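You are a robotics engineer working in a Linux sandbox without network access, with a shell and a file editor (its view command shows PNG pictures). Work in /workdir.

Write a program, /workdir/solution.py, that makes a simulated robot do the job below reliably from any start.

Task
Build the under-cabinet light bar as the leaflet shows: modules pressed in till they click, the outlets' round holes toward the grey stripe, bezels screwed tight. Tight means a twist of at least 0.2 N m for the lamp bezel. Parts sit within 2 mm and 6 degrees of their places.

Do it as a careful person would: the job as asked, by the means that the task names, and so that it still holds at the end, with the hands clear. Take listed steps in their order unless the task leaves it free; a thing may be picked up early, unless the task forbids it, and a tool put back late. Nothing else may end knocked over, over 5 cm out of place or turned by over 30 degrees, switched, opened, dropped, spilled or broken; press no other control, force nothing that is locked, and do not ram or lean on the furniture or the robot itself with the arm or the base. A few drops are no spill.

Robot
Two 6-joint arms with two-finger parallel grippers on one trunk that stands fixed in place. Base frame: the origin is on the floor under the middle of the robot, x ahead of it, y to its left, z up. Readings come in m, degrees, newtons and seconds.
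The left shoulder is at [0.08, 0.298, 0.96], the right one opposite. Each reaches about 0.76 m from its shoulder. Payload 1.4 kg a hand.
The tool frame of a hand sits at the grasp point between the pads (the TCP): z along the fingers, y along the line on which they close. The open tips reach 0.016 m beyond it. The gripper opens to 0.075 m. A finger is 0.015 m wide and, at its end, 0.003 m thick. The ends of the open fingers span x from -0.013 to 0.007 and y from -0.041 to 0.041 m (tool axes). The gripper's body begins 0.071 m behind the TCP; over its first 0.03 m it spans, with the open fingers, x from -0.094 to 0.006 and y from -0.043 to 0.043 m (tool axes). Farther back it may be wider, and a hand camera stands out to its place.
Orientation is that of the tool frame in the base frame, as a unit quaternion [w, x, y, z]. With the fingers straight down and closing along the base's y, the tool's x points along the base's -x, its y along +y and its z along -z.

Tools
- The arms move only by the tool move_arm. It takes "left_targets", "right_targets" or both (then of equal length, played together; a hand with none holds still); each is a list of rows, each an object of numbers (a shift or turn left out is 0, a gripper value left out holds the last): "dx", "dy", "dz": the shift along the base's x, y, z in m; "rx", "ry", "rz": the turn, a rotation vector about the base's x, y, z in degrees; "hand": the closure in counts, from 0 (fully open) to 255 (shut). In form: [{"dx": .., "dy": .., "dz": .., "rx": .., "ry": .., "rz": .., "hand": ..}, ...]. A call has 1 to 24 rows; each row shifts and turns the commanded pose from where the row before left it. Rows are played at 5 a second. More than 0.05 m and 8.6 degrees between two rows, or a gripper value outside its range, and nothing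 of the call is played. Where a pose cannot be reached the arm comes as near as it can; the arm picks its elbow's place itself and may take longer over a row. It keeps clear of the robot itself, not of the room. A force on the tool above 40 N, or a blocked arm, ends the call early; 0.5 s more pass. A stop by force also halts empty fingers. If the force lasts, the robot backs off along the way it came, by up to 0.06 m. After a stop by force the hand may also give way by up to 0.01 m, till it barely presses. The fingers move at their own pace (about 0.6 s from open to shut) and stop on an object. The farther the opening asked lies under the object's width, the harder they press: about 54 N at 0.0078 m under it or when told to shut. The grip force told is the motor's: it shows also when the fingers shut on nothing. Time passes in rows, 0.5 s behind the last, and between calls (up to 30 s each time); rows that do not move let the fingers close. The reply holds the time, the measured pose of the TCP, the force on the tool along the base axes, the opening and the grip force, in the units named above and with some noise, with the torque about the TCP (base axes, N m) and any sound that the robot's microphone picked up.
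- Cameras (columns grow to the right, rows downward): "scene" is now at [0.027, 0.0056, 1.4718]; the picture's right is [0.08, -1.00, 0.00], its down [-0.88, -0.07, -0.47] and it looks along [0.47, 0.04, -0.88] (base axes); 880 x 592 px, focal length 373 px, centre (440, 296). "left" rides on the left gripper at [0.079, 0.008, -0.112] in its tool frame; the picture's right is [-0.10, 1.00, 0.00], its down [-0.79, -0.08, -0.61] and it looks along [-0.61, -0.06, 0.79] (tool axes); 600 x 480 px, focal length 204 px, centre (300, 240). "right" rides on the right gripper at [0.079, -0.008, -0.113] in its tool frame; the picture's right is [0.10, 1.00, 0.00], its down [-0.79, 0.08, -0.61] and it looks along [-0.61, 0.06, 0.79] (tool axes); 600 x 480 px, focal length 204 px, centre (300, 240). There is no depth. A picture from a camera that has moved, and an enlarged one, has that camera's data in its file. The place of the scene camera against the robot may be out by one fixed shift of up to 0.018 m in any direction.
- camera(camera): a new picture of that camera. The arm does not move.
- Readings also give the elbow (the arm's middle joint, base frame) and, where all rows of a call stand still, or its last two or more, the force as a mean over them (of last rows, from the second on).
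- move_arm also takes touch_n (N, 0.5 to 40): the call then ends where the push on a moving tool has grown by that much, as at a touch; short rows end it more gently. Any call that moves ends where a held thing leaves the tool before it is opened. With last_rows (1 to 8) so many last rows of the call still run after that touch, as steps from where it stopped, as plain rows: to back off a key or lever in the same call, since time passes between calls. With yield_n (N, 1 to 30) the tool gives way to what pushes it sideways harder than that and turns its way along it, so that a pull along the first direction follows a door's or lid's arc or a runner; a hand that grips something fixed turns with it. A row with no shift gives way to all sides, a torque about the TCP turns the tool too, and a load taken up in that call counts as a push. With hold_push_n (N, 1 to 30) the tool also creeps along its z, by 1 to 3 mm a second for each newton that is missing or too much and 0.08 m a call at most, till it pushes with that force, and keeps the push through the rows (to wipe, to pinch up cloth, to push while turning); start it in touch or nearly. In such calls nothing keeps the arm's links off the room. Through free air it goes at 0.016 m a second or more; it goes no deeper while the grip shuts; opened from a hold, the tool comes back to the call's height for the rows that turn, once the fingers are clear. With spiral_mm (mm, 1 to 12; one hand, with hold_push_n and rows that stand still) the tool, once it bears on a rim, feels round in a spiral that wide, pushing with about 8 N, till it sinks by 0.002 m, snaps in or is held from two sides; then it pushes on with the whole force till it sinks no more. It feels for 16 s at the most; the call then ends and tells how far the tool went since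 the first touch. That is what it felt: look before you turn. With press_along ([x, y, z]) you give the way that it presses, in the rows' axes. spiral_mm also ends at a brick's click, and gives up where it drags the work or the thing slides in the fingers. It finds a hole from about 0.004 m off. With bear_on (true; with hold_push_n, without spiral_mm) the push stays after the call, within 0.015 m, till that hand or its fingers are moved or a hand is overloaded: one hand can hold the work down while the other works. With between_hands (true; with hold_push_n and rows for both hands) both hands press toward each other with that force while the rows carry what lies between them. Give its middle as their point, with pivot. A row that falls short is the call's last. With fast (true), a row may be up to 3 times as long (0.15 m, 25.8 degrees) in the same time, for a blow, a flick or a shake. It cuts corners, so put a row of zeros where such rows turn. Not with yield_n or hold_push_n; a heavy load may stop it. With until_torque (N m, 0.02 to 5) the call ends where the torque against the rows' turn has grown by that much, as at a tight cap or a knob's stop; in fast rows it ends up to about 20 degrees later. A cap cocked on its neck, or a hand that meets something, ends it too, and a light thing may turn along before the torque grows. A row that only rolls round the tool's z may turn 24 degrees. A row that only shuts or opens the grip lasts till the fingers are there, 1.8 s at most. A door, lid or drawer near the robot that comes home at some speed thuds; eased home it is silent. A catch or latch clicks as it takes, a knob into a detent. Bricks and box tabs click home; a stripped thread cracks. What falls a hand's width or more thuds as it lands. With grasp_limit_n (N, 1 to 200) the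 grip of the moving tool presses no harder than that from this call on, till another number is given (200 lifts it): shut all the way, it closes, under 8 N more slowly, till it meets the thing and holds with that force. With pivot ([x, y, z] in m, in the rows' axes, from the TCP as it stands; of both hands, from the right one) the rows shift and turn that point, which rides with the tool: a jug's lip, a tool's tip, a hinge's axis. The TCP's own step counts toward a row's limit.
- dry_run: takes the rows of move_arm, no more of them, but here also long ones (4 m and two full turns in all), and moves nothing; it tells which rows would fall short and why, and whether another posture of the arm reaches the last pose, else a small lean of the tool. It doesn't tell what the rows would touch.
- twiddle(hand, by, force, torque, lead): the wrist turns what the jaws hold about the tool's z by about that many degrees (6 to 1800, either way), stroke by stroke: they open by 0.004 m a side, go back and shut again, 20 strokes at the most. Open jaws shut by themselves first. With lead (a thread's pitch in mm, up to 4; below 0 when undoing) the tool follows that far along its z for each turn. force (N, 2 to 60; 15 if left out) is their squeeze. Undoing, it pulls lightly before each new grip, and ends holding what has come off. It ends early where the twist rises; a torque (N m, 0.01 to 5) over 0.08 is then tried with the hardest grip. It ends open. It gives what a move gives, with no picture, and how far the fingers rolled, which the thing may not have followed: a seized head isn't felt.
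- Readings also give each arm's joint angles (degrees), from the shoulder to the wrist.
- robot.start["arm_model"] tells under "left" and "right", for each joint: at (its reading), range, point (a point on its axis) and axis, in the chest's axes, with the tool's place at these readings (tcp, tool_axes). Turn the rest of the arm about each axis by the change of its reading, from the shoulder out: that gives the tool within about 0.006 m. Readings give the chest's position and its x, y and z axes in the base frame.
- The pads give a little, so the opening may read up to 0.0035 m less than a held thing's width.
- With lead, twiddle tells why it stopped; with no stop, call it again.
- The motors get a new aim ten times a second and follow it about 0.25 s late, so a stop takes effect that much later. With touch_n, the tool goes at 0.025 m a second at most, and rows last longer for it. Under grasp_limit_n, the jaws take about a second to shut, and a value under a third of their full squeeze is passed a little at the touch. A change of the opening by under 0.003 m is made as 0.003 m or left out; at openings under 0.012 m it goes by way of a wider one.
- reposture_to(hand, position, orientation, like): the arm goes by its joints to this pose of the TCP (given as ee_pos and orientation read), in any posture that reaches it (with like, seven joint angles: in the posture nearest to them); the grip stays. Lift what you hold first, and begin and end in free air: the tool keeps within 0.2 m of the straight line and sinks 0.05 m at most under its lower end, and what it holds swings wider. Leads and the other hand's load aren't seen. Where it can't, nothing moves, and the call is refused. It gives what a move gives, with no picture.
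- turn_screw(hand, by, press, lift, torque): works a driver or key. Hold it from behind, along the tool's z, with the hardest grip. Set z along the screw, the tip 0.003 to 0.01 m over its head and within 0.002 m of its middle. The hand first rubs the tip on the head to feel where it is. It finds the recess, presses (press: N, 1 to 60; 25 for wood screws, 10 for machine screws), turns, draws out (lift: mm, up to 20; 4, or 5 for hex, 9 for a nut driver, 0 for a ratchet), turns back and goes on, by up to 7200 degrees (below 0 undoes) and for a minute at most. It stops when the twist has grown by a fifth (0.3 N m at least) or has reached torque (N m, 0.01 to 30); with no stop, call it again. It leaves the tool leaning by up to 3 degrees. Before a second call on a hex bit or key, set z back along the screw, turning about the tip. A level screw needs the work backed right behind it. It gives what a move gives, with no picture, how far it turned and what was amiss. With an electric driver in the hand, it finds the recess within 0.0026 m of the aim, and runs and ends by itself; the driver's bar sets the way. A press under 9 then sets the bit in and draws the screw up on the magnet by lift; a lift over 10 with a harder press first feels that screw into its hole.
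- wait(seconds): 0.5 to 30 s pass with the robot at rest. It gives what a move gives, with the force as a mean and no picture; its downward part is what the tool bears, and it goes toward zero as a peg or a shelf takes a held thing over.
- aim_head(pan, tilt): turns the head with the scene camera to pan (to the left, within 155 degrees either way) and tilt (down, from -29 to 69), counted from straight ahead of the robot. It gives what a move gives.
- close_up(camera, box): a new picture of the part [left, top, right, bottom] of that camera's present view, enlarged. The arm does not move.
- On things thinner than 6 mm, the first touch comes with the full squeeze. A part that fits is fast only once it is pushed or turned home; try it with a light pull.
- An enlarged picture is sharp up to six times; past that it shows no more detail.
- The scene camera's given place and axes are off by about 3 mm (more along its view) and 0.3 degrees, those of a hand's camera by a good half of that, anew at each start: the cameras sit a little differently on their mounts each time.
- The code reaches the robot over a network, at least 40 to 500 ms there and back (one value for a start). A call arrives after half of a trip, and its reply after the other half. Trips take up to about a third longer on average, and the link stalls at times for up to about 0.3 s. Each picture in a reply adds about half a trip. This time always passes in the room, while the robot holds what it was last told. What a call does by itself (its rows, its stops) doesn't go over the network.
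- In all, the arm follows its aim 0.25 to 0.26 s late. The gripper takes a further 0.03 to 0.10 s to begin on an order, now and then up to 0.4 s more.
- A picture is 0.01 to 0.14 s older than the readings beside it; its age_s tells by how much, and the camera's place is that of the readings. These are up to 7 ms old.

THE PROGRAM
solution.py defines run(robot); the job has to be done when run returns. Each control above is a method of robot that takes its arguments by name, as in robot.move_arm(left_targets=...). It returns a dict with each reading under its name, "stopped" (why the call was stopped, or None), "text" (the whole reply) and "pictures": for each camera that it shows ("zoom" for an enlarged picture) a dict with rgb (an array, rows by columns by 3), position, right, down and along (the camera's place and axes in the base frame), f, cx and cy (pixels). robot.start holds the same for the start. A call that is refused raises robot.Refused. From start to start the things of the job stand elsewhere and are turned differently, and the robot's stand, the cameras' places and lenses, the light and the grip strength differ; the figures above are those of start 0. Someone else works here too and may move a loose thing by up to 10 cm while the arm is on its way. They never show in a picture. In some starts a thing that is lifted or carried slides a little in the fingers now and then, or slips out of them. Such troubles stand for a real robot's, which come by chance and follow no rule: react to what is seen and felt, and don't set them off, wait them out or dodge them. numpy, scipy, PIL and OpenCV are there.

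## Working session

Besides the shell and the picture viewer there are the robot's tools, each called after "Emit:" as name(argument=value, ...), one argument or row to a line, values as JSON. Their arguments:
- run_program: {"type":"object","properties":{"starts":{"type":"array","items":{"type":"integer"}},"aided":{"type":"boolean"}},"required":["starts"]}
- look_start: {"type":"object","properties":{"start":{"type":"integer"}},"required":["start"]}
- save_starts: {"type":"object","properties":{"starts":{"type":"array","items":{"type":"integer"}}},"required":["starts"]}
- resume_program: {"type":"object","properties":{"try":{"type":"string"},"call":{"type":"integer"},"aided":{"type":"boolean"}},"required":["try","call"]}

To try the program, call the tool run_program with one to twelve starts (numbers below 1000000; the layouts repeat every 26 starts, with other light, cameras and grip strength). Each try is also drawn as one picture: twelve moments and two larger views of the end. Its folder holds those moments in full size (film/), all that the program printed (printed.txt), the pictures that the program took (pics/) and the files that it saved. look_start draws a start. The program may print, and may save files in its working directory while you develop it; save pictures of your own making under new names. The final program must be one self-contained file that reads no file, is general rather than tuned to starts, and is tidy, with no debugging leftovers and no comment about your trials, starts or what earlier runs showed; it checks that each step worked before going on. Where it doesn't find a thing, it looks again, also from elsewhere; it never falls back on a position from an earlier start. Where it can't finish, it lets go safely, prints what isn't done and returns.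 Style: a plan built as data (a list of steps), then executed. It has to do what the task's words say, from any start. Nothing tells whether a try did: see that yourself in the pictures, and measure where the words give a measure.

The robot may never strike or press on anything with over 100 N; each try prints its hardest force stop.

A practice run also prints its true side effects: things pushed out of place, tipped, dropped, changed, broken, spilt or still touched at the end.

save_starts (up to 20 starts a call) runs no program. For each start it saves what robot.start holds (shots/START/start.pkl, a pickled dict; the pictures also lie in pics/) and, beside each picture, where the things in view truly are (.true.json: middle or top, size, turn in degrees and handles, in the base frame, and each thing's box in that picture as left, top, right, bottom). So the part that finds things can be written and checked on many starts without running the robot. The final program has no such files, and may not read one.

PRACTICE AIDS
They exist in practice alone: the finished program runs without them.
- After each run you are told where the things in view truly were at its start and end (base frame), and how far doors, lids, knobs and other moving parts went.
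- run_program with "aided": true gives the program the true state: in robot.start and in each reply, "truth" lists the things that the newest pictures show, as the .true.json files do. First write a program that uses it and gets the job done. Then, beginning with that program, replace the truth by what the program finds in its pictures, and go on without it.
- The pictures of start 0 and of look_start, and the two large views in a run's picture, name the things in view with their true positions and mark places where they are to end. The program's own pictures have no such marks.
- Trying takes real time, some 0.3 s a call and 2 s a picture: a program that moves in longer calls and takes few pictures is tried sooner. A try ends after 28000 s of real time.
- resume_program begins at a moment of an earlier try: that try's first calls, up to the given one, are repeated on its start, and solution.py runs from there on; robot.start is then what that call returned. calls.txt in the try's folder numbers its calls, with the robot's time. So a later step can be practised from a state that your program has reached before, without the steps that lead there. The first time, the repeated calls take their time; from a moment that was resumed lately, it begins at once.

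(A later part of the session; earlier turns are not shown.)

```bash
cd /workdir && cat src/a_*.py src/b_*.py
```

```text
"""Builds the under-cabinet light bar with two arms and three cameras."""
import collections
import copy
import functools
import itertools
import math
import re

import cv2
import numpy as np
from scipy import ndimage
from scipy.spatial import ConvexHull
from scipy.spatial.transform import Rotation

MM = 0.001
DEG = math.pi / 180
TABLE_Z = 0.74
BAR_Z = 0.773
SIDES = ("left", "right")


# ---------------------------------------------------------------- poses

def turn(axis, angle):
    """Rotation by an angle in degrees about x (0), y (1) or z (2)."""
    c, s = math.cos(angle * DEG), math.sin(angle * DEG)
    if axis == 0:
        return np.array([[1, 0, 0], [0, c, -s], [0, s, c]])
    if axis == 1:
        return np.array([[c, 0, s], [0, 1, 0], [-s, 0, c]])
    return np.array([[c, -s, 0], [s, c, 0], [0, 0, 1]])


def rot(vector):
    x, y, z = vector
    angle = math.sqrt(x * x + y * y + z * z) + 1e-30
    k = np.array([[0, -z, y], [z, 0, -x], [-y, x, 0]]) / angle
    return np.eye(3) + math.sin(angle) * k + (1 - math.cos(angle)) * k @ k


def rotvec(matrix):
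    v = 0.5 * np.array([matrix[2, 1] - matrix[1, 2], matrix[0, 2] - matrix[2, 0], matrix[1, 0] - matrix[0, 1]])
    sine, cosine = math.sqrt(v @ v), (np.trace(matrix) - 1) / 2
    if cosine < -0.9:
        return Rotation.from_matrix(matrix).as_rotvec()
    return v * math.atan2(sine, cosine) / (sine + 1e-30)


def frame(position=(0, 0, 0), rotation=None):
    pose = np.eye(4)
    pose[:3, 3] = position
    if rotation is not None:
        pose[:3, :3] = rotation
    return pose


def upright(x, y, z, yaw=0.0):
    return frame((x, y, z), turn(2, yaw))


def inverse(pose):
    return frame(-pose[:3, :3].T @ pose[:3, 3], pose[:3, :3].T)


def shifted(pose, shift):
    return frame(pose[:3, 3] + shift, pose[:3, :3])


def raised(pose, height):
    return shifted(pose, (0, 0, height))


def apply(pose, points):
    return np.asarray(points) @ pose[:3, :3].T + pose[:3, 3]


def yaw_of(pose):
    return math.atan2(pose[1, 0] - pose[0, 1], pose[0, 0] + pose[1, 1]) / DEG


def heading_of(direction):
    return math.atan2(direction[1], direction[0]) / DEG


def lean_of(pose):
    return math.acos(min(1.0, max(-1.0, pose[2, 2]))) / DEG


def wrap(angle, period=360):
    return (angle + period / 2) % period - period / 2


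def apart(a, b):
    """Distance and angle between two poses."""
    return norm(b[:3, 3] - a[:3, 3]), norm(rotvec(b[:3, :3] @ a[:3, :3].T)) / DEG


def norm(vector):
    return float(np.linalg.norm(vector))


def unit(vectors):
    return vectors / (np.linalg.norm(vectors, axis=-1, keepdims=True) + 1e-12)


def attitude(heading, tilt, bank=0.0):
    """Fingers down, leaning toward the heading by tilt; bank lifts one end of the closing line."""
    return turn(2, heading) @ turn(0, bank) @ turn(1, -tilt) @ np.diag([-1.0, 1.0, -1.0])


# ---------------------------------------------------------------- kinematics

ARM_BASE = {"left": np.array([0.06, 0.3, 0.96]), "right": np.array([0.06, -0.3, 0.96])}
SHOULDER, UPPER_ARM, FOREARM, WRIST = 0.02, 0.264, 0.2522, 0.074
HAND = np.array([0.044, 0.0, 0.1663])
JOINT_LOW = np.array([-120, -80, 0, -72, -86, -116])
JOINT_HIGH = np.array([120, 114, 155, 99, 86, 116])


def forward(side, q):
    """Tool pose for swing, shoulder, elbow, wrist pitch, wrist yaw and roll in degrees."""
    a, b, c = q[1] * DEG, (q[1] + q[2]) * DEG, (q[1] + q[2] + q[3]) * DEG
    out = SHOULDER + UPPER_ARM * math.sin(a) + FOREARM * math.sin(b) + WRIST * math.sin(c)
    up = UPPER_ARM * math.cos(a) + FOREARM * math.cos(b) + WRIST * math.cos(c)
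    swing = turn(2, q[0])
    rotation = swing @ turn(1, c / DEG) @ turn(0, q[4]) @ turn(2, q[5])
    return frame(ARM_BASE[side] + swing @ (out, 0, up) + rotation @ HAND, rotation)


def solve(side, rotations, positions, bend=0.0):
    """Joint angles and spare reach for one or many tool poses; the elbow keeps at least this bend."""
    w = positions - rotations @ HAND - ARM_BASE[side]
    swing = np.arctan2(w[..., 1], w[..., 0])
    cs, sn = np.cos(swing)[..., None], np.sin(swing)[..., None]
    ahead = cs * rotations[..., 0, :] + sn * rotations[..., 1, :]
    across = cs * rotations[..., 1, :] - sn * rotations[..., 0, :]
    pitch = np.arctan2(ahead[..., 2], rotations[..., 2, 2]) % (2 * np.pi)
    out = np.hypot(w[..., 0], w[..., 1]) - SHOULDER - WRIST * np.sin(pitch)
    up = w[..., 2] - WRIST * np.cos(pitch)
    span = np.hypot(out, up)
    cosine = (span ** 2 - UPPER_ARM ** 2 - FOREARM ** 2) / (2 * UPPER_ARM * FOREARM)
    elbow = np.arccos(np.clip(cosine, -1, math.cos(bend * DEG)))
    shoulder = np.arctan2(out, up) - np.arctan2(FOREARM * np.sin(elbow), UPPER_ARM + FOREARM * np.cos(elbow))
    q = np.stack([swing, shoulder, elbow, pitch - shoulder - elbow, np.arcsin(np.clip(-across[..., 2], -1, 1)),
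                  np.arctan2(across[..., 0], across[..., 1])], -1)
    return q / DEG, UPPER_ARM + FOREARM - span


def joints(side, pose, bend=0.0):
    return solve(side, pose[:3, :3], pose[:3, 3], bend)[0]


def stretch(q):
    """The direction from the shoulder to the wrist, for one or many sets of joint angles."""
    swing, slope = q[..., 0] * DEG, (q[..., 1] + q[..., 2] / 2) * DEG
    return np.stack([np.cos(swing) * np.sin(slope), np.sin(swing) * np.sin(slope), np.cos(slope)], -1)


def outward(side, pose):
    """The level direction from an arm's base to a place."""
    return unit((pose[:3, 3] - ARM_BASE[side]) * (1, 1, 0))


def jacobian(side, q, point):
    """Shift of a point of the tool (m) and the tool's turn, for a radian of each joint."""
    pose = forward(side, q)
    columns = []
    for nudge in 0.01 * np.eye(6):
        moved = forward(side, q + nudge)
        columns.append(np.r_[apply(moved, point) - apply(pose, point), rotvec(moved[:3, :3] @ pose[:3, :3].T)])
    return np.array(columns).T / (0.01 * DEG)
# ---------------------------------------------------------------- shapes (given in mm)

class Shape:
    """Edges for matching against pictures and convex solids for hiding them.

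    The origin is the middle of the underside. Polarity +1 means brighter on the left of an
    edge's direction as seen from the camera, -1 darker, 0 not known.
    """

    def __init__(self):
        self.samples = np.zeros((0, 12))
        self.cones = []
        self.solids = []
        self.openings = []
        self.hulls = []
        self.rest = np.eye(4)

    @property
    def corners(self):
        return np.vstack(self.hulls)

    @property
    def middle(self):
        return (self.corners.min(0) + self.corners.max(0)) / 2

    def _add(self, points, tangents, polarity, out=(0, 0, 0), fillet=0.0, weight=1.0):
        block = np.zeros((len(points), 12))
        block[:, :3], block[:, 3:6], block[:, 6:9] = points * MM, tangents, out
        block[:, 9:] = polarity, fillet * MM, weight
        self.samples = np.vstack([self.samples, block])

    def line(self, a, b, polarity=0, step=1.5, trim=1.0, **more):
        a, b = np.array(a, float), np.array(b, float)
        length = norm(b - a)
        along = np.linspace(trim, length - trim, max(2, int(length / step)))
        self._add(a + along[:, None] * unit(b - a), unit(b - a), polarity, **more)

    def rectangle(self, x, y, z, half_x, half_y, polarity=0, rise=1, **more):
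        corners = [(x - half_x, y - half_y, z), (x + half_x, y - half_y, z),
                   (x + half_x, y + half_y, z), (x - half_x, y + half_y, z)]
        for k, side in enumerate([(0, -1), (1, 0), (0, 1), (-1, 0)]):
            self.line(corners[k], corners[(k + 1) % 4], polarity, out=unit(np.array([*side, rise])), **more)

    def circle(self, radius, z, polarity=0, y=0.0, rise=1, **more):
        angles = np.linspace(0, 2 * np.pi, int(radius * 3.5) + 8, endpoint=False)
        radial = np.c_[np.cos(angles), np.sin(angles), 0 * angles]
        self._add(radial * radius + (0, y, z), np.cross((0, 0, 1), radial), polarity,
                  out=unit(radial + (0, 0, rise)), **more)

    def solid(self, corners):
        corners = np.array(corners, float) * MM
        self.solids.append(np.unique(ConvexHull(corners).equations.round(7), axis=0))
        self.hulls.append(corners)

    def joined(self, other, place, marked=False):
        """This shape with another one fixed to it, whose edges count only if they are marked."""
        whole, own, added = Shape(), self.samples, other.samples[marked & (other.samples[:, 11] >= 1)][::2]
        if other.cones:
            own = own[other.depth(apply(inverse(place), own[:, :3])) < -1.2 * MM]
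        added[:, :3], added[:, 11] = apply(place, added[:, :3]), 1
        added[:, 3:9] = (added[:, 3:9].reshape(-1, 2, 3) @ place[:3, :3].T).reshape(-1, 6)
        whole.samples = np.vstack([own, added])
        whole.solids, whole.hulls = list(self.solids), list(self.hulls)
        for corners in other.hulls:
            whole.solid(apply(place, corners) / MM)
        whole.samples = whole.samples[whole.depth(whole.samples[:, :3]) < 1.2 * MM]
        return whole

    def depth(self, points):
        """How deep points lie within the solids; below 0 outside."""
        return np.max([-(points @ planes[:, :3].T + planes[:, 3]).max(-1) for planes in self.solids], 0)

    def box(self, x, y, z):
        self.solid(list(itertools.product(x, y, z)))

    def block(self, half_x, half_y, low, high, fillet=0.0, top=1.0, bottom=1.0):
        """A box with its edges; top and bottom weigh the level ones."""
        self.box((-half_x, half_x), (-half_y, half_y), (low, high))
        trim = 1.0 + fillet
        if top:
            self.rectangle(0, 0, high, half_x, half_y, fillet=fillet, trim=trim, weight=top)
        if bottom:
            self.rectangle(0, 0, low, half_x, half_y, rise=-1, fillet=fillet, trim=trim, weight=bottom)
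        for i, j in itertools.product((-1, 1), repeat=2):
            self.line((i * half_x, j * half_y, low), (i * half_x, j * half_y, high),
                      out=unit(np.array([i, j, 0])), fillet=fillet, trim=trim)

    def cone(self, low_radius, low, high_radius, high, y=0.0, outline=True):
        angles = np.arange(24) * np.pi / 12
        self.solid([(r * math.cos(a), y + r * math.sin(a), z)
                    for r, z in ((low_radius, low), (high_radius, high)) for a in angles])
        if outline:
            self.cones.append(np.array([low_radius, low, high_radius, high]) * MM)

    def edges(self, eye):
        """Points, directions, polarities and weights of the edges that show from a point."""
        s = self.samples
        points, tangents, out, fillet = s[:, :3], s[:, 3:6], s[:, 6:9], s[:, 10:11]
        grazing = unit(np.cross(tangents, points - eye))
        facing = (grazing * out).sum(1, keepdims=True)
        outline = abs(facing) > math.sqrt(0.5)
        points = points + fillet * (np.where(outline, grazing * np.sign(facing), out) - math.sqrt(2) * out)
        found = [np.c_[points, tangents, s[:, 9], s[:, 11] * np.where(outline | (fillet < 1 * MM), 1, 0.15)[:, 0]]]
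        for low_radius, low, high_radius, high in self.cones:
            slope = (high_radius - low_radius) / (high - low)
            cosine = (low_radius + slope * (eye[2] - low)) / (math.hypot(eye[0], eye[1]) + 1e-9)
            for sign in (-1, 1) if abs(cosine) < 0.95 else ():
                angle = math.atan2(eye[1], eye[0]) + sign * math.acos(cosine)
                radial = np.array([math.cos(angle), math.sin(angle), 0])
                a, b = radial * low_radius + (0, 0, low), radial * high_radius + (0, 0, high)
                steps = np.linspace(0.12, 0.88, max(2, int((high - low) / (1.5 * MM))))[:, None]
                found.append(np.c_[a + steps * (b - a), 0 * steps + unit(b - a), 0 * steps, 0 * steps + 1])
        found = np.vstack(found)
        points = found[:, :3]
        within, shut_in = np.zeros((2, len(points)), bool)
        for radius, z in np.reshape(self.openings, (-1, 2)) * MM:
            below = (np.hypot(points[:, 0], points[:, 1]) < radius + 1e-4) & (points[:, 2] < z - 1e-4)
            below &= points[:, 2] > 1e-4
            way_out = points + (eye - points) * (z - points[:, 2:]) / np.maximum(eye[2] - points[:, 2:], 1e-6)
            within |= below
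            shut_in |= below & (np.hypot(way_out[:, 0], way_out[:, 1]) > radius - 0.5 * MM)
        return found[~np.where(within, shut_in, self.hides(points, eye, -0.75 * MM))]

    def hides(self, points, eye, margin):
        hidden = np.zeros(len(points), bool)
        for planes in self.solids:
            height = points @ planes[:, :3].T + planes[:, 3] - margin
            climb = (eye - points) @ planes[:, :3].T
            cross = -height / np.where(abs(climb) < 1e-12, 1e-12, climb)
            enter = np.where(climb <= -1e-12, cross, 0).max(1).clip(0)
            hidden |= enter < np.where(climb > -1e-12, cross, 1).min(1).clip(None, 1)
        return hidden


class Fallen(Shape):
    """A part as it lies after a fall: the origin is under the pinch, x points to the side that comes up next."""

    def __init__(self, own, up, next_up, pinch):
        super().__init__()
        across = unit(np.cross(up, next_up))
        axes = unit(np.array([np.cross(across, up), across, up]))
        rest = frame(-axes @ pinch * MM, axes)
        self.own, self.rest = own, raised(rest, -apply(rest, own.corners)[:, 2].min())
        self.pinch = max(apply(self.rest, np.array(pinch) * MM)[2], 12 * MM)
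        for corners in own.hulls:
            self.solid(apply(self.rest, corners) / MM)

    def edges(self, eye):
        edges = self.own.edges(apply(inverse(self.rest), eye))
        edges[:, :3], edges[:, 3:6] = apply(self.rest, edges[:, :3]), edges[:, 3:6] @ self.rest[:3, :3].T
        return edges


SOCKETS = (172, 0, -172)
POCKETS = (110, 62, -62, -110)
BAR_END = 215


def bar_shape():
    """The housing; its origin is the middle of its top."""
    shape = Shape()
    shape.box((-40, 40), (-BAR_END, BAR_END), (-32, 0))
    shape.rectangle(0, 0, 0, 40, BAR_END, 1, step=2.5)
    for y in POCKETS:
        shape.rectangle(0, y, 0, 17.5, 14.5, -1)
    for y in SOCKETS:
        shape.circle(20, 5.8, -1, y=y)
        shape.cone(24, 0, 23.5, 5.8, y=y, outline=False)
    return shape


def module_shape(kind):
    shape = Shape()
    shape.block(17.2, 14.2, 1.4, 21.2, top=0)
    shape.block(21.05, 17.5, 21.2, 32.05, fillet=1.5)
    if kind == "switch":
        shape.box((-13, 13), (-8.9, 8.9), (32, 35))
        shape.rectangle(0, 0, 35, 13, 8.9, weight=0.3)
    if kind == "usb":
        for x in (-6.8, 6.8):
            shape.rectangle(x, 0, 32.05, 2.4, 6.85, weight=0.2)
    return shape


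def cover_shape():
    """The slot opens toward -y."""
    shape = Shape()
    shape.block(40.05, 7.75, 0.2, 29.9, fillet=0.65, bottom=0)
    shape.line((-40, 7.75, 0.2), (40, 7.75, 0.2))
    for x in (-1, 1):
        shape.line((40 * x, -7.75, 0.2), (40 * x, 7.75, 0.2))
        shape.line((40 * x, -7.75, 0.2), (12.75 * x, -7.75, 0.2))
    shape.samples[abs(shape.samples[:, 4]) > 0.5, 11] = 3
    return shape


def lamp_shape():
    shape = Shape()
    shape.cone(19.4, 0, 19.4, 15.6)
    shape.cone(8.5, 15.6, 7.2, 20.6)
    shape.circle(19.4, 15.6)
    shape.circle(19.4, 0.5, weight=0.5)
    shape.circle(19.4, 11.6, weight=0.3)
    shape.circle(19.4, 8.35, weight=0.3)
    shape.circle(8.5, 15.6, weight=0.3)
    shape.circle(7.2, 20.6, weight=0.5)
    return shape


def reflector_shape():
    shape = Shape()
    shape.cone(19.25, 0, 19.25, 10.9)
    shape.circle(19.25, 10.9)
    shape.circle(19.25, 0.8, weight=0.3)
    shape.circle(16.3, 10.9)
    shape.circle(16.3, 6.4, weight=0.7)
    shape.circle(9.1, 3.4)
    shape.circle(9.1, 0.8, weight=0.5)
    shape.openings = [(16.3, 10.9), (9.1, 3.4)]
    return shape


def lens_shape():
    shape = Shape()
    shape.cone(19.3, 4, 19.3, 10.05)
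    shape.circle(19.3, 10.05)
    shape.circle(19.3, 4)
    return shape


def bezel_shape():
    shape = Shape()
    shape.cone(28, 0, 28.7, 30)
    shape.cone(28.5, 30, 28, 37.3, outline=False)
    shape.circle(26.3, 39)
    shape.circle(15.8, 39, -1)
    shape.circle(28, 0.1, weight=0.5)
    return shape


def stacks_shape():
    """The space to keep out of, round the loosely stacked lamp parts."""
    shape = Shape()
    for y in SOCKETS:
        shape.cone(38, 0, 38, 48, y=y)
    return shape


def leaflet_shape():
    """A board that leans back from its foot."""
    shape = Shape()
    shape.line((0, -207, 0), (0, 207, 0))
    for y in (-207, 207):
        shape.line((0, y, 0), (38, y, 60), step=1)
    for x in range(0, 160, 4):
        shape.box((x - 2, 200), (-209, 209), (0, 1.65 * x + 9))
    return shape


def hand_shape(gap):
    """Fingers and gripper body in the tool frame."""
    shape = Shape()
    half = gap / MM / 2
    for side in (-1, 1):
        tip = [(x, side * (half + y), 15.5) for x in (-6, 7.2) for y in (0.3, 2.8)]
        knee = [(x, side * (half + y), -12) for x in (-26, 7.6) for y in (0.3, 8)]
        root = [(x, side * (half + y), -60) for x in (-60, 8.5) for y in (2, 29)]
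        shape.solid(tip + knee)
        shape.solid(knee + root)
    shape.box((-94, 9), (-70, 70), (-101, -68))
    return shape


BAR, STACKS, LEAFLET = bar_shape(), stacks_shape(), leaflet_shape()
SHAPES = {"outlet": module_shape("outlet"), "usb": module_shape("usb"), "switch": module_shape("switch"),
          "cover": cover_shape(), "lamp": lamp_shape(), "reflector": reflector_shape(), "lens": lens_shape(),
          "bezel": bezel_shape()}
MODULES = ("outlet", "usb", "switch")
ROUND = ("lamp", "reflector", "lens", "bezel")
LOOSE = ("reflector", "lens")
MARKED = ("cover", "usb", "switch", "bezel")


def cut_slot(shape):
    shape.solids, shape.hulls = [], []
    shape.box((-40, 40), (1.6, 7.75), (0.2, 29.9))
    shape.box((-40, 40), (-7.75, 7.75), (24.6, 29.9))
    shape.line((-12.9, -7.75, 24.6), (12.9, -7.75, 24.6))
    for side in (-1, 1):
        shape.box((20.9 * side, 40 * side), (-7.75, 7.75), (0.2, 29.9))
        shape.box((12.9 * side, 40 * side), (-7.75, -3.8), (0.2, 29.9))
        rim = [(x * side, y, 0.2) for x, y in ((12.9, -7.75), (12.9, -3.8), (20.9, -3.8), (20.9, 1.6), (0, 1.6))]
        for a, b in zip([(12.9 * side, -7.75, 24.6), *rim], rim):
            shape.line(a, b, step=0.8, trim=0.7)


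def whole_shape(kind):
    """A part's shape with what tells its underside from its top."""
    shape = copy.deepcopy(SHAPES[kind])
    shape.samples[:, 11] = np.minimum(shape.samples[:, 11], 1)
    if kind == "cover":
        cut_slot(shape)
    if kind in MODULES:
        shape.block(15.8, 12.7, 0, 1.4, top=0, bottom=0.3)
    if kind == "lens":
        shape.cone(15.9, 0, 15.9, 4)
        shape.cone(19.3, 10.05, 4, 12, outline=False)
    if kind == "bezel":
        shape.cone(28, 37.3, 26.3, 39, outline=False)
    for radius in {"lamp": (3.4,), "reflector": (10.1, 19.3), "lens": (15.9,), "bezel": (25.3, 28.1)}.get(kind, ()):
        shape.circle(radius, 0, rise=-1, weight=0.5)
    return shape


WHOLE = {kind: whole_shape(kind) for kind in SHAPES}

# A fallen part is turned by an angle, and so tips into the next way to lie, till it is upright.
Fall = collections.namedtuple("Fall", "kind then angle")
FALLS = {}


def add_fall(kind, way, up, pinch, then=None, angle=78):
    form, then = f"{kind} {way}", f"{kind} {then}" if then else kind
    FALLS[form], SHAPES[form] = Fall(kind, then, angle), Fallen(WHOLE[kind], up, SHAPES[then].rest[2, :3], pinch)


def add_falls():
    for kind in MODULES:
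        add_fall(kind, "on its side", (0, 0.988, 0.156), (0, 0, 21))
        add_fall(kind, "on end", (0.985, 0, 0.174), (0, 0, 21))
        add_fall(kind, "upside down", (0, 0, -1), (0, 0, 19), "on its side")
    for kind, low, high in (("lamp", 4, 14), ("reflector", 0, 13), ("lens", 0, 13), ("bezel", 18, 24)):
        add_fall(kind, "on its side", (1, 0, 0), (0, 0, high))
        add_fall(kind, "upside down", (0, 0, -1), (0, 0, low), "on its side", 90 if kind in LOOSE else 84)
    add_fall("lamp", "leaning", (0.375, 0, -0.927), (0, 0, 4), "on its side", 66)
    add_fall("cover", "on end", (1, 0, 0), (24, 0, 17), angle=80)
    add_fall("cover", "on its other end", (-1, 0, 0), (-24, 0, 17), angle=80)
    for way, up in (("on its back", (0, -1, 0)), ("on its face", (0, 1, 0)), ("upside down", (0, 0, -1))):
        add_fall("cover", way, up, (24, 0, 15), "on end", 90)


add_falls()


def height_of(form):
    return SHAPES[form].corners[:, 2].max()


def assembled(steps):
    """The housing with these steps' parts in their seats."""
    shape = BAR
    for step in steps:
        shape = shape.joined(SHAPES[step.kind], step.seat, step.kind in MARKED)
    return shape
```

```bash
cd /workdir && cat src/g_planner.py
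```

```text
# ---------------------------------------------------------------- choosing grasps

GRID = 2 * MM
GRID_CORNER, GRID_SIZE = np.array([-0.1, -0.8]), (520, 800)
PLATFORM_X, PLATFORM_Z = 0.17, 0.905
TIP, PAD = np.array([7, 0, 15.5]) * MM, np.array([0.5, 0, 9]) * MM
PINCH_HEIGHT = {"lamp": 9, "reflector": 3.5, "lens": 5, "bezel": 22, "outlet": 24, "usb": 24, "switch": 24,
                "cover": 20, **{form: SHAPES[form].pinch / MM - 9 for form in FALLS}}
LOWEST_PINCH = {"lamp": 6, **dict.fromkeys(MODULES, 20.5)}
SHORTEST = {"lamp": 8, "reflector": 8, "lens": 8, "bezel": 11, "cover": 27, **dict.fromkeys(MODULES, 11)}
OPENING = {"lamp": 54, "reflector": 54, "lens": 54, "bezel": 72, "outlet": 56, "usb": 56, "switch": 56, "cover": 36,
           **{form: min(72, np.ptp(SHAPES[form].corners[:, 1]) / MM + 20) for form in FALLS}}
ONE_WAY = ("cover", *FALLS)
SYMMETRY = {"lamp": 36, "reflector": 36, "lens": 36, "bezel": 36, "outlet": 1, "usb": 2, "switch": 2, "cover": 1}
TILTS = np.arange(-12, 61, 3.0)
LEAN = 7.0
NOWHERE, DETOUR = 1000.0, 7.0

# In mm over its seat, a part enters at height, comes to rest at floor and counts as in from inside on,
# if it seems to be no farther aside than this. It is tipped about an edge at reach from its middle,
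# and dipped in so far back.
Entry = collections.namedtuple("Entry", "height floor inside aside reach back")
ENTRIES = {"cover": Entry(24, 12, 17, 4, -20, 10), "lamp": Entry(5.8, 0, 5, 2.5, 19, 3.5),
           "reflector": Entry(4.1, 0, 2.4, 2.5, -9, 2.5), "lens": Entry(5, 0, 5.5, 3.5, 0, 0),
           "bezel": Entry(36, 6, 8.5, 2.5, 0, 0), **dict.fromkeys(MODULES, Entry(21.2, 0, 4.5, 6, 22, 5))}
Step = collections.namedtuple("Step", "name kind seat place secure base", defaults=[None])
Grasp = collections.namedtuple("Grasp", "cost side opening heading tilt bank short", defaults=[0, 0])


def finger_points(gap):
    half = gap / MM / 2
    outline = [(7.2, 15.5, 2.8), (1, 15.5, 2.8), (-6, 15.5, 2.8), (7.4, 8, 4.3), (-11, 8, 4.3), (7.5, -2, 6),
               (-19, -2, 6), (7.6, -12, 8), (-26, -12, 8), (8, -26, 14), (-36, -26, 14), (8, -42, 21), (-48, -42, 21),
               (8.5, -60, 29), (-60, -60, 29)]
    return np.array([(x, side * (half + y), z) for side in (-1, 1) for x, z, thick in outline
                     for y in (0, thick)]) * MM


def body_points(side):
    """The gripper's body, the camera and its boom in the tool frame."""
    view, up = np.array([-0.61, 0, 0.79]), np.array([0.79, 0, 0.61])
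    camera = np.array([79, 8 if side == "left" else -8, -112]) - 12 * view
    cube = [camera + a * view + b * up + (0, c, 0) for a, b, c in itertools.product((-13, 0, 13), repeat=3)]
    boom = np.linspace(camera + 6 * up, (0, 0, -150), 6)
    body = list(itertools.product((-94, -45, 9), (-48, -24, 0, 24, 48), (-71, -101)))
    return np.vstack([cube, boom, body]) * MM


class Room:
    """The height of everything on the table, to keep the hands off it."""

    def __init__(self, clutter, things, shunned, shifts):
        x, y = GRID_CORNER[:, None, None] + GRID * np.indices(GRID_SIZE)
        pixels = np.dstack([AREA_Y[1] - y, AREA_X[1] - x]).astype(np.float32) * MAP_SCALE
        self.top = cv2.remap(clutter, pixels, None, cv2.INTER_NEAREST, borderMode=cv2.BORDER_REPLICATE)
        self.top += np.float32(TABLE_Z)
        self.top[x < PLATFORM_X] = PLATFORM_Z
        hulls = [apply(pose, hull) for shape, pose in things for hull in shape.hulls]
        for hull in sorted(hulls, key=lambda corners: corners[:, 2].max()):
            outline = cv2.convexHull(np.rint(16 * (hull[:, 1::-1] - GRID_CORNER[::-1]) / GRID).astype(np.int32))
            cv2.fillConvexPoly(self.top, outline, float(hull[:, 2].max()), shift=4)
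        self.shunned, self.shifts, self._widened = shunned, shifts, {}

    def height(self, points, margin):
        """The greatest height within the margin (mm) round each point."""
        if margin not in self._widened:
            disc = cv2.getStructuringElement(cv2.MORPH_ELLIPSE, (2 * round(margin * MM / GRID) + 1,) * 2)
            self._widened[margin] = cv2.dilate(self.top, disc)
        cells = np.clip(np.rint((points[..., :2] - GRID_CORNER) / GRID).astype(int), 0, np.array(GRID_SIZE) - 1)
        return self._widened[margin][cells[..., 0], cells[..., 1]]

    def headroom(self, poses, points, margin):
        """For each tool pose, how far the lowest of its points stays above things."""
        world = points @ poses[:, :3, :3].transpose(0, 2, 1) + poses[:, None, :3, 3]
        return (world[..., 2] - self.height(world, margin)).min(1)

    def reach(self, side, poses):
        """Joint angles, and the spare reach in mm that the arm's errors leave."""
        q, spare = solve(side, poses[:, :3, :3], poses[:, :3, 3] - self.shifts[side])
        gain = stretch(q) @ self.shifts[side] / MM
        return q, spare / MM - np.max([-0.33 * gain, 0.5 * gain, gain - 3], 0)

    def reach_cost(self, side, poses):
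        q, spare = self.reach(side, poses)
        slack = np.minimum(q - JOINT_LOW, JOINT_HIGH - q)[:, [0, 1, 3, 4, 5]].min(1)
        return (NOWHERE * ((spare < 4.5) | (slack < 7)) + np.interp(spare, (4, 7, 10, 16, 26), (13, 6, 2.5, 0.8, 0))
                + np.clip(1 - slack / 25, 0, 1) * 2 + (q[:, 5] / 100) ** 2)

    def cost(self, side, poses, gap):
        """How awkward tool poses are: by reach, joint limits, nearness to things, and earlier trouble there."""
        cost = self.reach_cost(side, poses)
        within = cost < NOWHERE
        poses, fingers, body = poses[within], finger_points(gap), body_points(side)
        tight = self.headroom(poses, body, 6) / MM
        near = NOWHERE * ((tight < 2) | (self.headroom(poses, fingers, 0) < 1 * MM))
        near += np.clip(1 - tight / 15, 0, 1) * 4 + np.clip(1 - self.headroom(poses, body, 20) / 0.02, 0, 1) * 1.5
        for margin, price in ((2, 3), (4, 1), (8, 0.5)):
            near += price * (self.headroom(poses, fingers, margin) < 0)
        for pose in self.shunned:
            alike = np.einsum("nij,ij->n", poses[:, :3, :3], pose[:3, :3]) > 1 + 2 * math.cos(15 * DEG)
            near += 2 * (alike & (abs(poses[:, :3, 3] - pose[:3, 3]) < (0.03, 0.03, 0.08)).all(1))
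        cost[within] += near
        return cost

    def open_spots(self, bar, count):
        """Places before the housing with the most bare table round them."""
        room = ndimage.distance_transform_edt(self.top < TABLE_Z + 1 * MM) * GRID
        x, y = GRID_CORNER[:, None, None] + GRID * np.indices(GRID_SIZE)
        worth = np.minimum(room, 0.075) - 0.08 * np.hypot(x - 0.39, y)
        worth[(x < 0.29) | (x > bar[0, 3]) | (abs(y - bar[1, 3]) > 0.26) | (room < 0.036)] = -1
        spots = []
        while len(spots) < count and worth.max() > -1:
            best = np.unravel_index(worth.argmax(), worth.shape)
            spots.append((x[best], y[best], room[best]))
            worth[np.hypot(x - x[best], y - y[best]) < 0.035] = -1
        return spots


def tipped(pivot, toward, angle):
    """The motion that tips things about a point so that their side in that direction goes down."""
    rotation = rot(np.cross((0, 0, 1), toward) * angle * DEG)
    return frame(pivot - rotation @ pivot, rotation)


def width_of(form, heading):
    """A part's width between fingers whose heading is given in the part's axes."""
    return np.ptp(SHAPES[form].corners[:, int(abs(wrap(heading, 180)) < 45 or form in ONE_WAY)]) - 1.4 * MM * ("bezel" in form)


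def skew_of(form, heading):
    """By how much the fingers are turned against a part's faces."""
    return 0 * heading if form in ROUND else wrap(heading, 180 if form in ONE_WAY else 90)


def is_square(form, grasp):
    return not (grasp.bank or grasp.short or skew_of(form, grasp.heading))


def grasp_pose(form, heading, tilt, bank=0.0, short=0.0):
    """The tool's pose in a part's axes; short is how many mm nearer than usual the fingers pinch."""
    rotation, back = attitude(heading, tilt, bank), turn(2, heading)[:, 0] * -MM
    if form in FALLS:
        return frame((0, 0, SHAPES[form].pinch) + short * back - rotation @ PAD, rotation)
    height = PINCH_HEIGHT[form]
    if form == "bezel":
        height = min(height + 0.35 * max(0, tilt - 35), 33.5 - abs(bank) / 2)
    short += 7 * np.clip(1 - tilt / 45, 0.1, 1)
    return frame((0, 0, height * MM) + short * back - rotation @ TIP, rotation)


@functools.lru_cache(None)
def square_grasps(form):
    """Headings, tilts and tool poses of the grasps that leave a part as it stands."""
    step = 10 if form in ROUND else 180 if form in ONE_WAY else 90
    tilts = np.arange(-48, 61, 2.0) if form in FALLS else TILTS
    angles = np.array(list(itertools.product(np.arange(0.0, 360, step), tilts)))
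    return angles, np.array([grasp_pose(form, *pair) for pair in angles])


@functools.lru_cache(None)
def skewed_grasps(form):
    """Grasps that reach farther but twist or tilt the part, with what that costs."""
    steepest = {"cover": 35, "reflector": 10, "lens": 10}.get(form, 15)
    shorts = np.linspace(0, SHORTEST.get(form, 6), 4)
    reaches = [*itertools.product(np.arange(18, 43, 3), [0]), *itertools.product(np.arange(45, 67, 1.5), shorts)]
    angles = np.array([(heading, tilt, bank, short) for heading in np.arange(0, 360, 7.5) for tilt, short in reaches
                       for bank in np.linspace(-steepest, steepest, 7) if abs(skew_of(form, heading)) < 55])
    poses = np.array([grasp_pose(form, *four) for four in angles])
    fingers = finger_points(OPENING[form] * MM if form in ROUND else OPEN)
    fingers = np.vstack([fingers, (fingers[:-2] + fingers[2:])[fingers[:-2, 1] * fingers[2:, 1] > 0] / 2])
    up = np.array([turn(2, heading) @ turn(0, bank)[:, 2] for heading, _, bank, _ in angles])
    points = fingers @ poses[:, :3, :3].transpose(0, 2, 1) + poses[:, None, :3, 3]
    depth = np.max([SHAPES[form].depth(points + back * MM * up[:, None]).max(1) for back in (0, 8, 16, 24)], 0)
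    twist, tilt = (35, 14) if form == "cover" else (22, 7)
    price = 1 + (skew_of(form, angles[:, 0]) / twist) ** 2 + (angles[:, 2] / tilt) ** 2
    price += 6 * (angles[:, 3] / shorts[-1]) ** 2
    free = depth < -3 * MM
    return angles[free], poses[free], (price + np.clip(depth / MM + 6, 0, None))[free]


def mount_costs(room, side, step, bar, poses):
    """How awkward it is to fit a step's part with the tool at these poses in the part's axes."""
    seat = raised(bar @ step.seat, 13 * MM if step.kind == "cover" else 0)
    width = 42 * MM if step.kind in MODULES else width_of(step.kind, 0)
    cost = room.cost(side, seat @ poses, width + (0 if step.kind in MODULES else 6 * MM))
    entry = ENTRIES[step.kind]
    rim, hover = (raised(bar @ step.seat, (entry.height + up) * MM) for up in (0, 10))
    hover = tipped(hover[:3, 3], outward(side, seat), LEAN * np.sign(entry.reach)) @ hover
    cost = np.max([cost, room.reach_cost(side, rim @ poses), room.reach_cost(side, hover @ poses)], 0)
    spare = np.min([room.reach(side, way)[1] for way in (rim @ poses, hover @ poses)], 0)
    cost += np.interp(spare, (12, 20, 32, 45), (3, 1.5, 0.5, 0))
    tilt = np.arccos(-poses[:, 2, 2].clip(-1, 1)) / DEG
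    return cost + ((tilt - 12) / 18) ** 2 + NOWHERE * (tilt > 46)


def turn_costs(room, side, form, bar, poses):
    """Places to set a fallen part down turned, with their costs for each tool pose in the part's axes."""
    shape, tipping = SHAPES[form], frame(rotation=turn(1, -FALLS[form].angle))
    corners = apply(tipping, shape.corners)
    landing = shifted(tipping, -np.r_[apply(tipping, shape.middle)[:2], corners[:, 2].min()])
    places = np.array([upright(x, y, TABLE_Z, yaw) @ landing
                       for x, y, _ in room.open_spots(bar, 8) for yaw in range(0, 360, 15)]).reshape(-1, 4, 4)
    costs = np.full((len(places), len(poses)), NOWHERE)
    for k in np.flatnonzero((landing @ poses)[:, 2, 2] < -0.4):
        costs[:, k] = room.cost(side, places @ poses[k], OPENING[form] * MM)
    for margin, price in ((6, NOWHERE), (20, 2)):
        costs += price * (room.headroom(places, shape.corners, margin) < -1 * MM)[:, None]
    return costs, places


def onward_costs(room, step, form, bar):
    """For each arm and square grasp, the cost of turning a fallen part, or of fitting an upright one."""
    _, poses = square_grasps(form)
    if form in FALLS:
        return {side: turn_costs(room, side, form, bar, poses)[0].min(0, initial=NOWHERE) for side in SIDES}
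    folds = SYMMETRY[form]
    return {side: np.tile(mount_costs(room, side, step, bar, poses).reshape(folds, -1).min(0), folds)
            for side in SIDES}


def detour_cost(form, onward):
    """From what cost on it is better to set a part down and take it anew than to go on with it."""
    return 3 * DETOUR if form in FALLS else np.clip(min(map(np.min, onward.values())) + 4, DETOUR, 3 * DETOUR)


def choose_grasp(room, form, pose, onward):
    """The best grasp of a part; onward gives what would follow each square grasp, if not a detour."""
    angles, poses = square_grasps(form)
    openings = [(OPENING[form] * MM, 0), ((OPENING[form] - 7) * MM, 2.5)]
    found, easiest, detour = [], NOWHERE, detour_cost(form, onward)
    for side, (opening, narrow) in itertools.product(SIDES, openings):
        cost = room.cost(side, pose @ poses, opening) + narrow
        easiest = min(easiest, cost.min())
        cost += np.minimum(onward[side], detour + (angles[:, 1] / 30) ** 2)
        found.append(Grasp(cost.min(), side, opening, *angles[cost.argmin()]))
    if easiest > 4:
        angles, poses, price = skewed_grasps(form)
        for side, (opening, narrow) in itertools.product(SIDES, openings if form in ROUND else [(OPEN, 0)]):
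            cost = room.cost(side, pose @ poses, opening) + narrow + price + detour + (angles[:, 1] / 30) ** 2
            found.append(Grasp(cost.min(), side, opening, *angles[cost.argmin()]))
    return min(found)


def choose_spot(room, bar, side, form, held, onward, lean):
    """Where and how turned to set a held part down, so that it can be taken up and fitted.

    The part may lean by so many degrees, to let the fingers point down more steeply.
    """
    _, poses = square_grasps(form)
    usable = {arm: onward[arm] < NOWHERE for arm in SIDES}
    corners, tipping = SHAPES[form].corners, tipped(np.zeros(3), unit(held[2, :3] * (1, 1, 0) + 1e-9), lean)
    landing = raised(tipping, max(0, -apply(tipping, corners)[:, 2].min()))
    tool = landing @ inverse(held)
    tool = raised(tool, max(0, 1.5 * MM - apply(tool, finger_points(OPENING[form] * MM))[:, 2].min()))
    best = (3 * NOWHERE, None)
    for x, y, free in room.open_spots(bar, 14):
        places = np.array([upright(x, y, TABLE_Z, yaw) for yaw in range(0, 360, 10)])
        cost = room.cost(side, places @ tool, OPENING[form] * MM)
        cost += np.clip((0.065 if form == "cover" else 0.05) - free, 0, 1) * 150
        cost += 2 * NOWHERE * (room.headroom(places, corners, 6) < -1 * MM)
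        again = None
        for k in np.argsort(cost):
            if cost[k] >= best[0]:
                break
            if again is None or form not in ROUND:
                again = min((room.cost(arm, places[k] @ poses[usable[arm]], OPENING[form] * MM)
                             + onward[arm][usable[arm]]).min(initial=40) for arm in SIDES)
            if cost[k] + again < best[0]:
                best = (cost[k] + again, places[k] @ landing)
    return best


def any_spot(room, bar, side, form, held):
    """A pose in which the held part or the fingers touch the table, however the part may then lie."""
    x, y, _ = (room.open_spots(bar, 1) or [(0.35, bar[1, 3], 0)])[0]
    tool = frame(rotation=attitude(heading_of(outward(side, upright(x, y, 0))), 15))
    lowest = apply(tool, np.vstack([apply(held, SHAPES[form].corners), TIP]))[:, 2].min()
    return shifted(tool @ held, (x, y, TABLE_Z - lowest))


def choose_stroke(room, side, kind, place, opening):
    """Headings, clockwise, and the tilt for the longest easy stroke round a part."""
    headings = heading_of(outward(side, place)) - yaw_of(place) + np.arange(90, -91, -6)
    options = []
    for tilt in np.arange(0, 43, 3):
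        poses = np.array([place @ grasp_pose(kind, heading, tilt) for heading in headings])
        costs = room.cost(side, poses, opening)
        for count in range(5, 19):
            worst = np.lib.stride_tricks.sliding_window_view(costs, count).max(1)
            first = worst.argmin()
            options.append((worst[first] + 70 / count + (tilt / 25) ** 2, tilt, first, count))
    _, tilt, first, count = min(options)
    return headings[first:first + count], tilt
```

```bash
cd /workdir && cat src/h_bench.py
```

```text
# ---------------------------------------------------------------- keeping track of the table

CALIBRATION_VIEWS = [(0.45, 0.16, 0.88, -10, 15), (0.56, 0.16, 0.88, -20, 38), (0.50, 0.18, 0.87, 40, 15),
                     (0.47, 0.20, 0.87, -85, 20), (0.36, 0.17, 0.87, -30, 25), (0.46, 0.16, 0.86, -20, 0)]
HIGH_VIEWS = [(0.42, 0.2, 0.9, -15, 0), (0.52, 0.2, 0.95, -15, 18)]
HEAD_AIMS = [(0, 56), (10, 50), (-10, 62)]
TILES = list(itertools.product([(0.5, 0.84), (0.18, 0.53)], [(0.15, 0.58), (-0.2, 0.2), (-0.58, -0.15)]))
NUDGED = (1.5, 1.5, 0.3)
FOUND, CLEAR, HOUSING_FOUND = 0.42, 0.62, 0.56
CLEARANCE, UNSEEN = 28 * MM, 25 * MM


def mirrored(side, x, y, z, heading, tilt):
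    """A tool pose that is given for the left arm, for either arm."""
    sign = 1 if side == "left" else -1
    return frame((x, y * sign, z), attitude(heading * sign, tilt))


class Bench:
    """Knows what lies where, and moves the hands about above it."""

    def __init__(self, robot):
        self.robot, self.tracker = robot, Tracker()
        self.arms = {side: Arm(robot, self.tracker, side) for side in SIDES}
        self.arm, self.calibrated = self.arms[SIDES[0]], False
        self.needed, self.parts, self.missed = collections.Counter(), [], []
        self.clutter, self.leaflet, self.mishaps = None, None, []

    def things(self, without=None):
        loose = [(SHAPES[part.form], part.pose) for part in self.parts if part is not without]
        return [(self.tracker.built, self.tracker.bar()), (LEAFLET, self.leaflet), *loose]

    def room(self, without=None, more=()):
        shifts = {side: self.tracker.state[SHIFT_STATE[side]] * MM for side in SIDES}
        return Room(self.clutter, [*self.things(without), *more], self.mishaps, shifts)

    def calibrate(self):
        """Finds the housing and uses it to learn the arms' and cameras' errors."""
        tracker, arms = self.tracker, list(self.arms.values())
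        move_both(*arms, *(arm.sweep(PARK_JOINTS[arm.side]) for arm in arms))
        for pan, tilt in HEAD_AIMS:
            self.robot.aim_head(pan=pan, tilt=tilt)
            picture = self.head_picture()
            tracker.place_bar(find_bar(overhead([picture], picture.read), BAR), (30, 30, 5))
            if tracker.fit([picture], "bar", 6) >= 0.5:
                break
        else:
            raise Trouble("the housing isn't to be seen")
        fitted = collections.Counter()
        for view in CALIBRATION_VIEWS:
            move_both(*arms, *(arm.sweep(arm.wanted(mirrored(arm.side, *view))) for arm in arms))
            for arm in arms:
                span, rolls = [(40, np.arange(-8, 9, 2)), (25, np.arange(-6, 7, 2)), (20, (0,)), (10, (0,))][
                    min(3, fitted[arm.side])]
                fitted[arm.side] += tracker.fit([arm.picture()], "bar", span, rolls, least=0.6) >= 0.6
        move_both(*arms, *(arm.sweep(PARK_JOINTS[arm.side]) for arm in arms))
        log("calibrated", dict(fitted), tracker.state[BAR_STATE], tracker.state[SCENE_STATE])  #D
        if min(fitted[side] for side in SIDES) < 3:
            tracker.reset()
            raise Trouble("the hand cameras don't make out the housing")
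        self.calibrated = True

    def head_picture(self):
        return Picture("scene", self.robot.camera(camera="scene")["pictures"]["scene"])

    def head_view(self):
        """The table as the head sees it, in detail. The housing's place is brought up to date."""
        tracker, whole = self.tracker, self.head_picture()
        pictures, eye = [whole], tracker.camera(whole)
        for xs, ys in TILES:
            corners = whole.project(apply(inverse(eye), list(itertools.product(xs, ys, (TABLE_Z, BAR_Z)))))
            low, high = (np.clip(corner, 0, whole.size).round() for corner in (corners.min(0), corners.max(0)))
            pictures.append(Picture("scene", enlarge(self.robot, "scene", low, high)))
        view, fresh = overhead(pictures, eye), tracker.twin()
        fresh.place_bar(find_bar(view, tracker.built, round(yaw_of(tracker.bar()))), (8, 8, 1.5))
        tracker.loosen(BAR_STATE, (3, 3, 0.7))
        shares = fresh.fit(pictures, "bar", 14), tracker.fit(pictures, "bar", 14)
        log("head: bar %.2f %.2f" % shares, fresh.state[BAR_STATE], tracker.state[BAR_STATE])  #D
        if shares[0] > shares[1] + 0.03:
            tracker.state, tracker.cov = fresh.state, fresh.cov
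        if tracker.built is BAR:
            tracker.state[BAR_STATE][2] = yaw_by_stripe(view, tracker.bar())
        return view

    def hand_views(self):
        """Stretches of the table as the hand cameras see them from high up."""
        for view, side in itertools.product(HIGH_VIEWS, SIDES):
            arm = self.call_up(side)
            self.travel(arm, mirrored(side, *view))
            whole = arm.picture()
            self.tracker.fit([whole], "bar", 14, least=0.7)
            boxes = [(whole.size * (left, 0), whole.size * (left + 0.5, 0.5)) for left in (0.05, 0.45)]
            yield overhead([Picture(side, enlarge(self.robot, side, *box)) for box in boxes], self.tracker.camera(whole))

    def misses(self, part):
        """How often such a part was sought in vain at this place."""
        return sum(other.kind == part.kind and other.near(part, 12 * MM) for other in self.missed)

    def lacking(self):
        return self.needed - collections.Counter(part.kind for part in self.parts if self.misses(part) < 2)

    def note_parts(self, found):
        """Adds the new ones among the parts found, as far as they are needed."""
        known = self.parts + [part for part in found if not any(part.near(other, 28 * MM) for other in self.parts)]
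        known.sort(key=lambda part: (self.misses(part), not part.checked))
        self.parts = [part for kind, count in self.needed.items()
                      for part in [other for other in known if other.kind == kind][:count]]
        log("survey", len(found), *["%s(%d,%d)%s" % (p.form, *p.pose[:2, 3] * 1000, "" if p.sure else "?" if p.checked else "!") for p in self.parts])  #D

    def note_strays(self, view):
        """Seeks what is still lacking as having fallen, near where the last trouble was."""
        self.parts = [part for part in self.parts if self.misses(part) < 2]
        for kind in self.lacking():
            strays = find_strays(view, kind, self.things(), (self.mishaps or [self.tracker.bar()])[-1][:2, 3])
            self.note_parts([part for part in strays if self.misses(part) < 2][:1])

    def survey(self):
        """Looks for all parts that are still to be fitted: with the head, and if need be with the hands."""
        for arm in self.arms.values():
            self.park(arm)
        self.tracker.forget()
        view = self.head_view()
        bar = self.tracker.bar()
        found = find_parts(view, bar)
        for part in found:
            part.checked = self.clutter is None or any(old.checked and old.near(part, 12 * MM) for old in self.parts)
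        self.parts, self.leaflet = [part for part in self.parts if not part.standing], find_leaflet(view, bar)
        self.note_parts(found)
        self.note_strays(view)
        self.clutter = find_clutter(view, bar, found + self.parts)
        keep(view.rgb, "survey")  #D
        views = self.hand_views()
        while self.lacking() and (view := next(views, None)):
            keep(view.rgb, "survey")  #D
            self.note_parts(find_parts(view, self.tracker.bar()))
            self.note_strays(view)

    def travel(self, arm, goal):
        """Goes up as far as is needed to clear things, across, and straight down to the goal."""
        tracker, room, start = self.tracker, self.room(), arm.pose()
        if norm((goal - start)[:2, 3]) > 60 * MM:
            room.top = room.top.clip(TABLE_Z + UNSEEN)
        points, loaded = [finger_points(arm.gap), body_points(arm.side)], tracker.holder == arm.side
        if loaded:
            points += [apply(tracker.part(), hull) for hull in tracker.shape.hulls]
        for level in np.arange(min(start[2, 3], goal[2, 3], 0.96), 0.97, 0.012):
            ends = raised(start, max(0, level - start[2, 3])), raised(goal, max(8 * MM, level - goal[2, 3]))
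            way = np.array([tracker.tool(arm.side, q, 0) for q in np.linspace(*map(arm.wanted, ends), 60)])
            if room.headroom(way, np.vstack(points), 12).min() > CLEARANCE:
                break
        if level > start[2, 3] + 2 * MM:
            arm.go(ends[0], 15 * MM, rest=2)
        arm.follow(arm.sweep(arm.wanted(ends[1]), arm.wanted(ends[0]), pace=0.5 if loaded else 0.8), rest=2)
        arm.follow(arm.line(goal, ends[1], 10 * MM))

    def park(self, arm):
        if abs(arm.q - PARK_JOINTS[arm.side]).max() > 8:
            self.travel(arm, self.tracker.tool(arm.side, PARK_JOINTS[arm.side], 0))

    def call_up(self, side):
        """One arm, with the other one out of its way."""
        self.park(self.arms[SIDES[side == SIDES[0]]])
        self.arm = self.arms[side]
        return self.arm

    def find_housing(self, pictures, spot):
        """Fits the housing near its known place; a fit that is far off at a spot in view must be clearly better."""
        tracker, far = self.tracker, self.tracker.twin()
        share = tracker.fit(pictures, "bar", 8, least=HOUSING_FOUND)
        if tracker.holder and 0.05 < share < 0.78:
            far.loosen(BAR_STATE, (4, 4, 1))
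            other = far.fit(pictures, "bar", 22, (-4, -2, 0, 2, 4), HOUSING_FOUND, max(0.65, share + 0.06))
            jump = norm(apply(far.seen(pictures[0], "bar") @ inverse(tracker.seen(pictures[0], "bar")), spot) - spot)
            log("  far %.2f %.2f jump %.1f" % (share, other, jump * 1000))  #D
            if other > share + np.interp(jump / MM, (0, 10), (0.01, 0.06)):
                tracker.state, tracker.cov, share = far.state, far.cov, other
        return share

    def look(self, arm, span, wide=False, rolls=(0,)):
        """Fits the followed part, and in a wide look the housing too.

        Returns the enlarged picture and the shares of the part's and the housing's edges that were found.
        """
        tracker, corners = self.tracker, self.tracker.shape.corners
        pictures = [arm.picture()] if wide else []
        middle = apply(tracker.seen(arm.view(), "part"), corners.mean(0))
        pictures.append(arm.picture(middle, 0.05 if wide else np.ptp(corners, axis=0).max() / 2 + (10 + span) * MM))
        housing = self.find_housing(pictures, middle) if wide else 0.0
        share = tracker.fit(pictures[-1:], "part", span, rolls, least=FOUND)
        shown(tracker, pictures, share, housing, wide)  #D
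        return pictures[-1], share, housing

    def viewpoints(self, place, axis=None):
        """Arms and poses that show a place from several sides; an axis is one to look along."""
        room, options = self.room(), []
        for side, back in itertools.product(SIDES, (0.0, 0.05, 0.1, 0.15, 0.2)):
            away, mount = outward(side, place), self.tracker.mounts[side]
            angles = list(itertools.product(heading_of(away) + np.arange(-75, 76, 15), (5, 20, 35, 50)))
            poses = np.array([frame(place[:3, 3] - back * away + (0, 0, 0.09), attitude(*pair)) for pair in angles])
            rays, seen = unit(place[:3, 3] - (poses @ mount)[:, :3, 3]), (np.linalg.inv(poses) @ place)[:, :3, 3]
            costs = room.cost(side, poses, OPEN) + 20 * back - (0 if axis is None else 8 * abs(rays @ axis))
            costs += 6 * hand_shape(OPEN).hides(seen, mount[:3, 3], 6 * MM) + 3 * (np.array(angles)[:, 1] > 40)
            options += [(cost, side, pose, ray) for cost, pose, ray in zip(costs, poses, rays) if cost < 20]
        options.sort(key=lambda option: option[0])
        while options:
            _, side, pose, ray = options[0]
            yield side, pose
            options = [option for option in options if option[3] @ ray < 0.9]
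```

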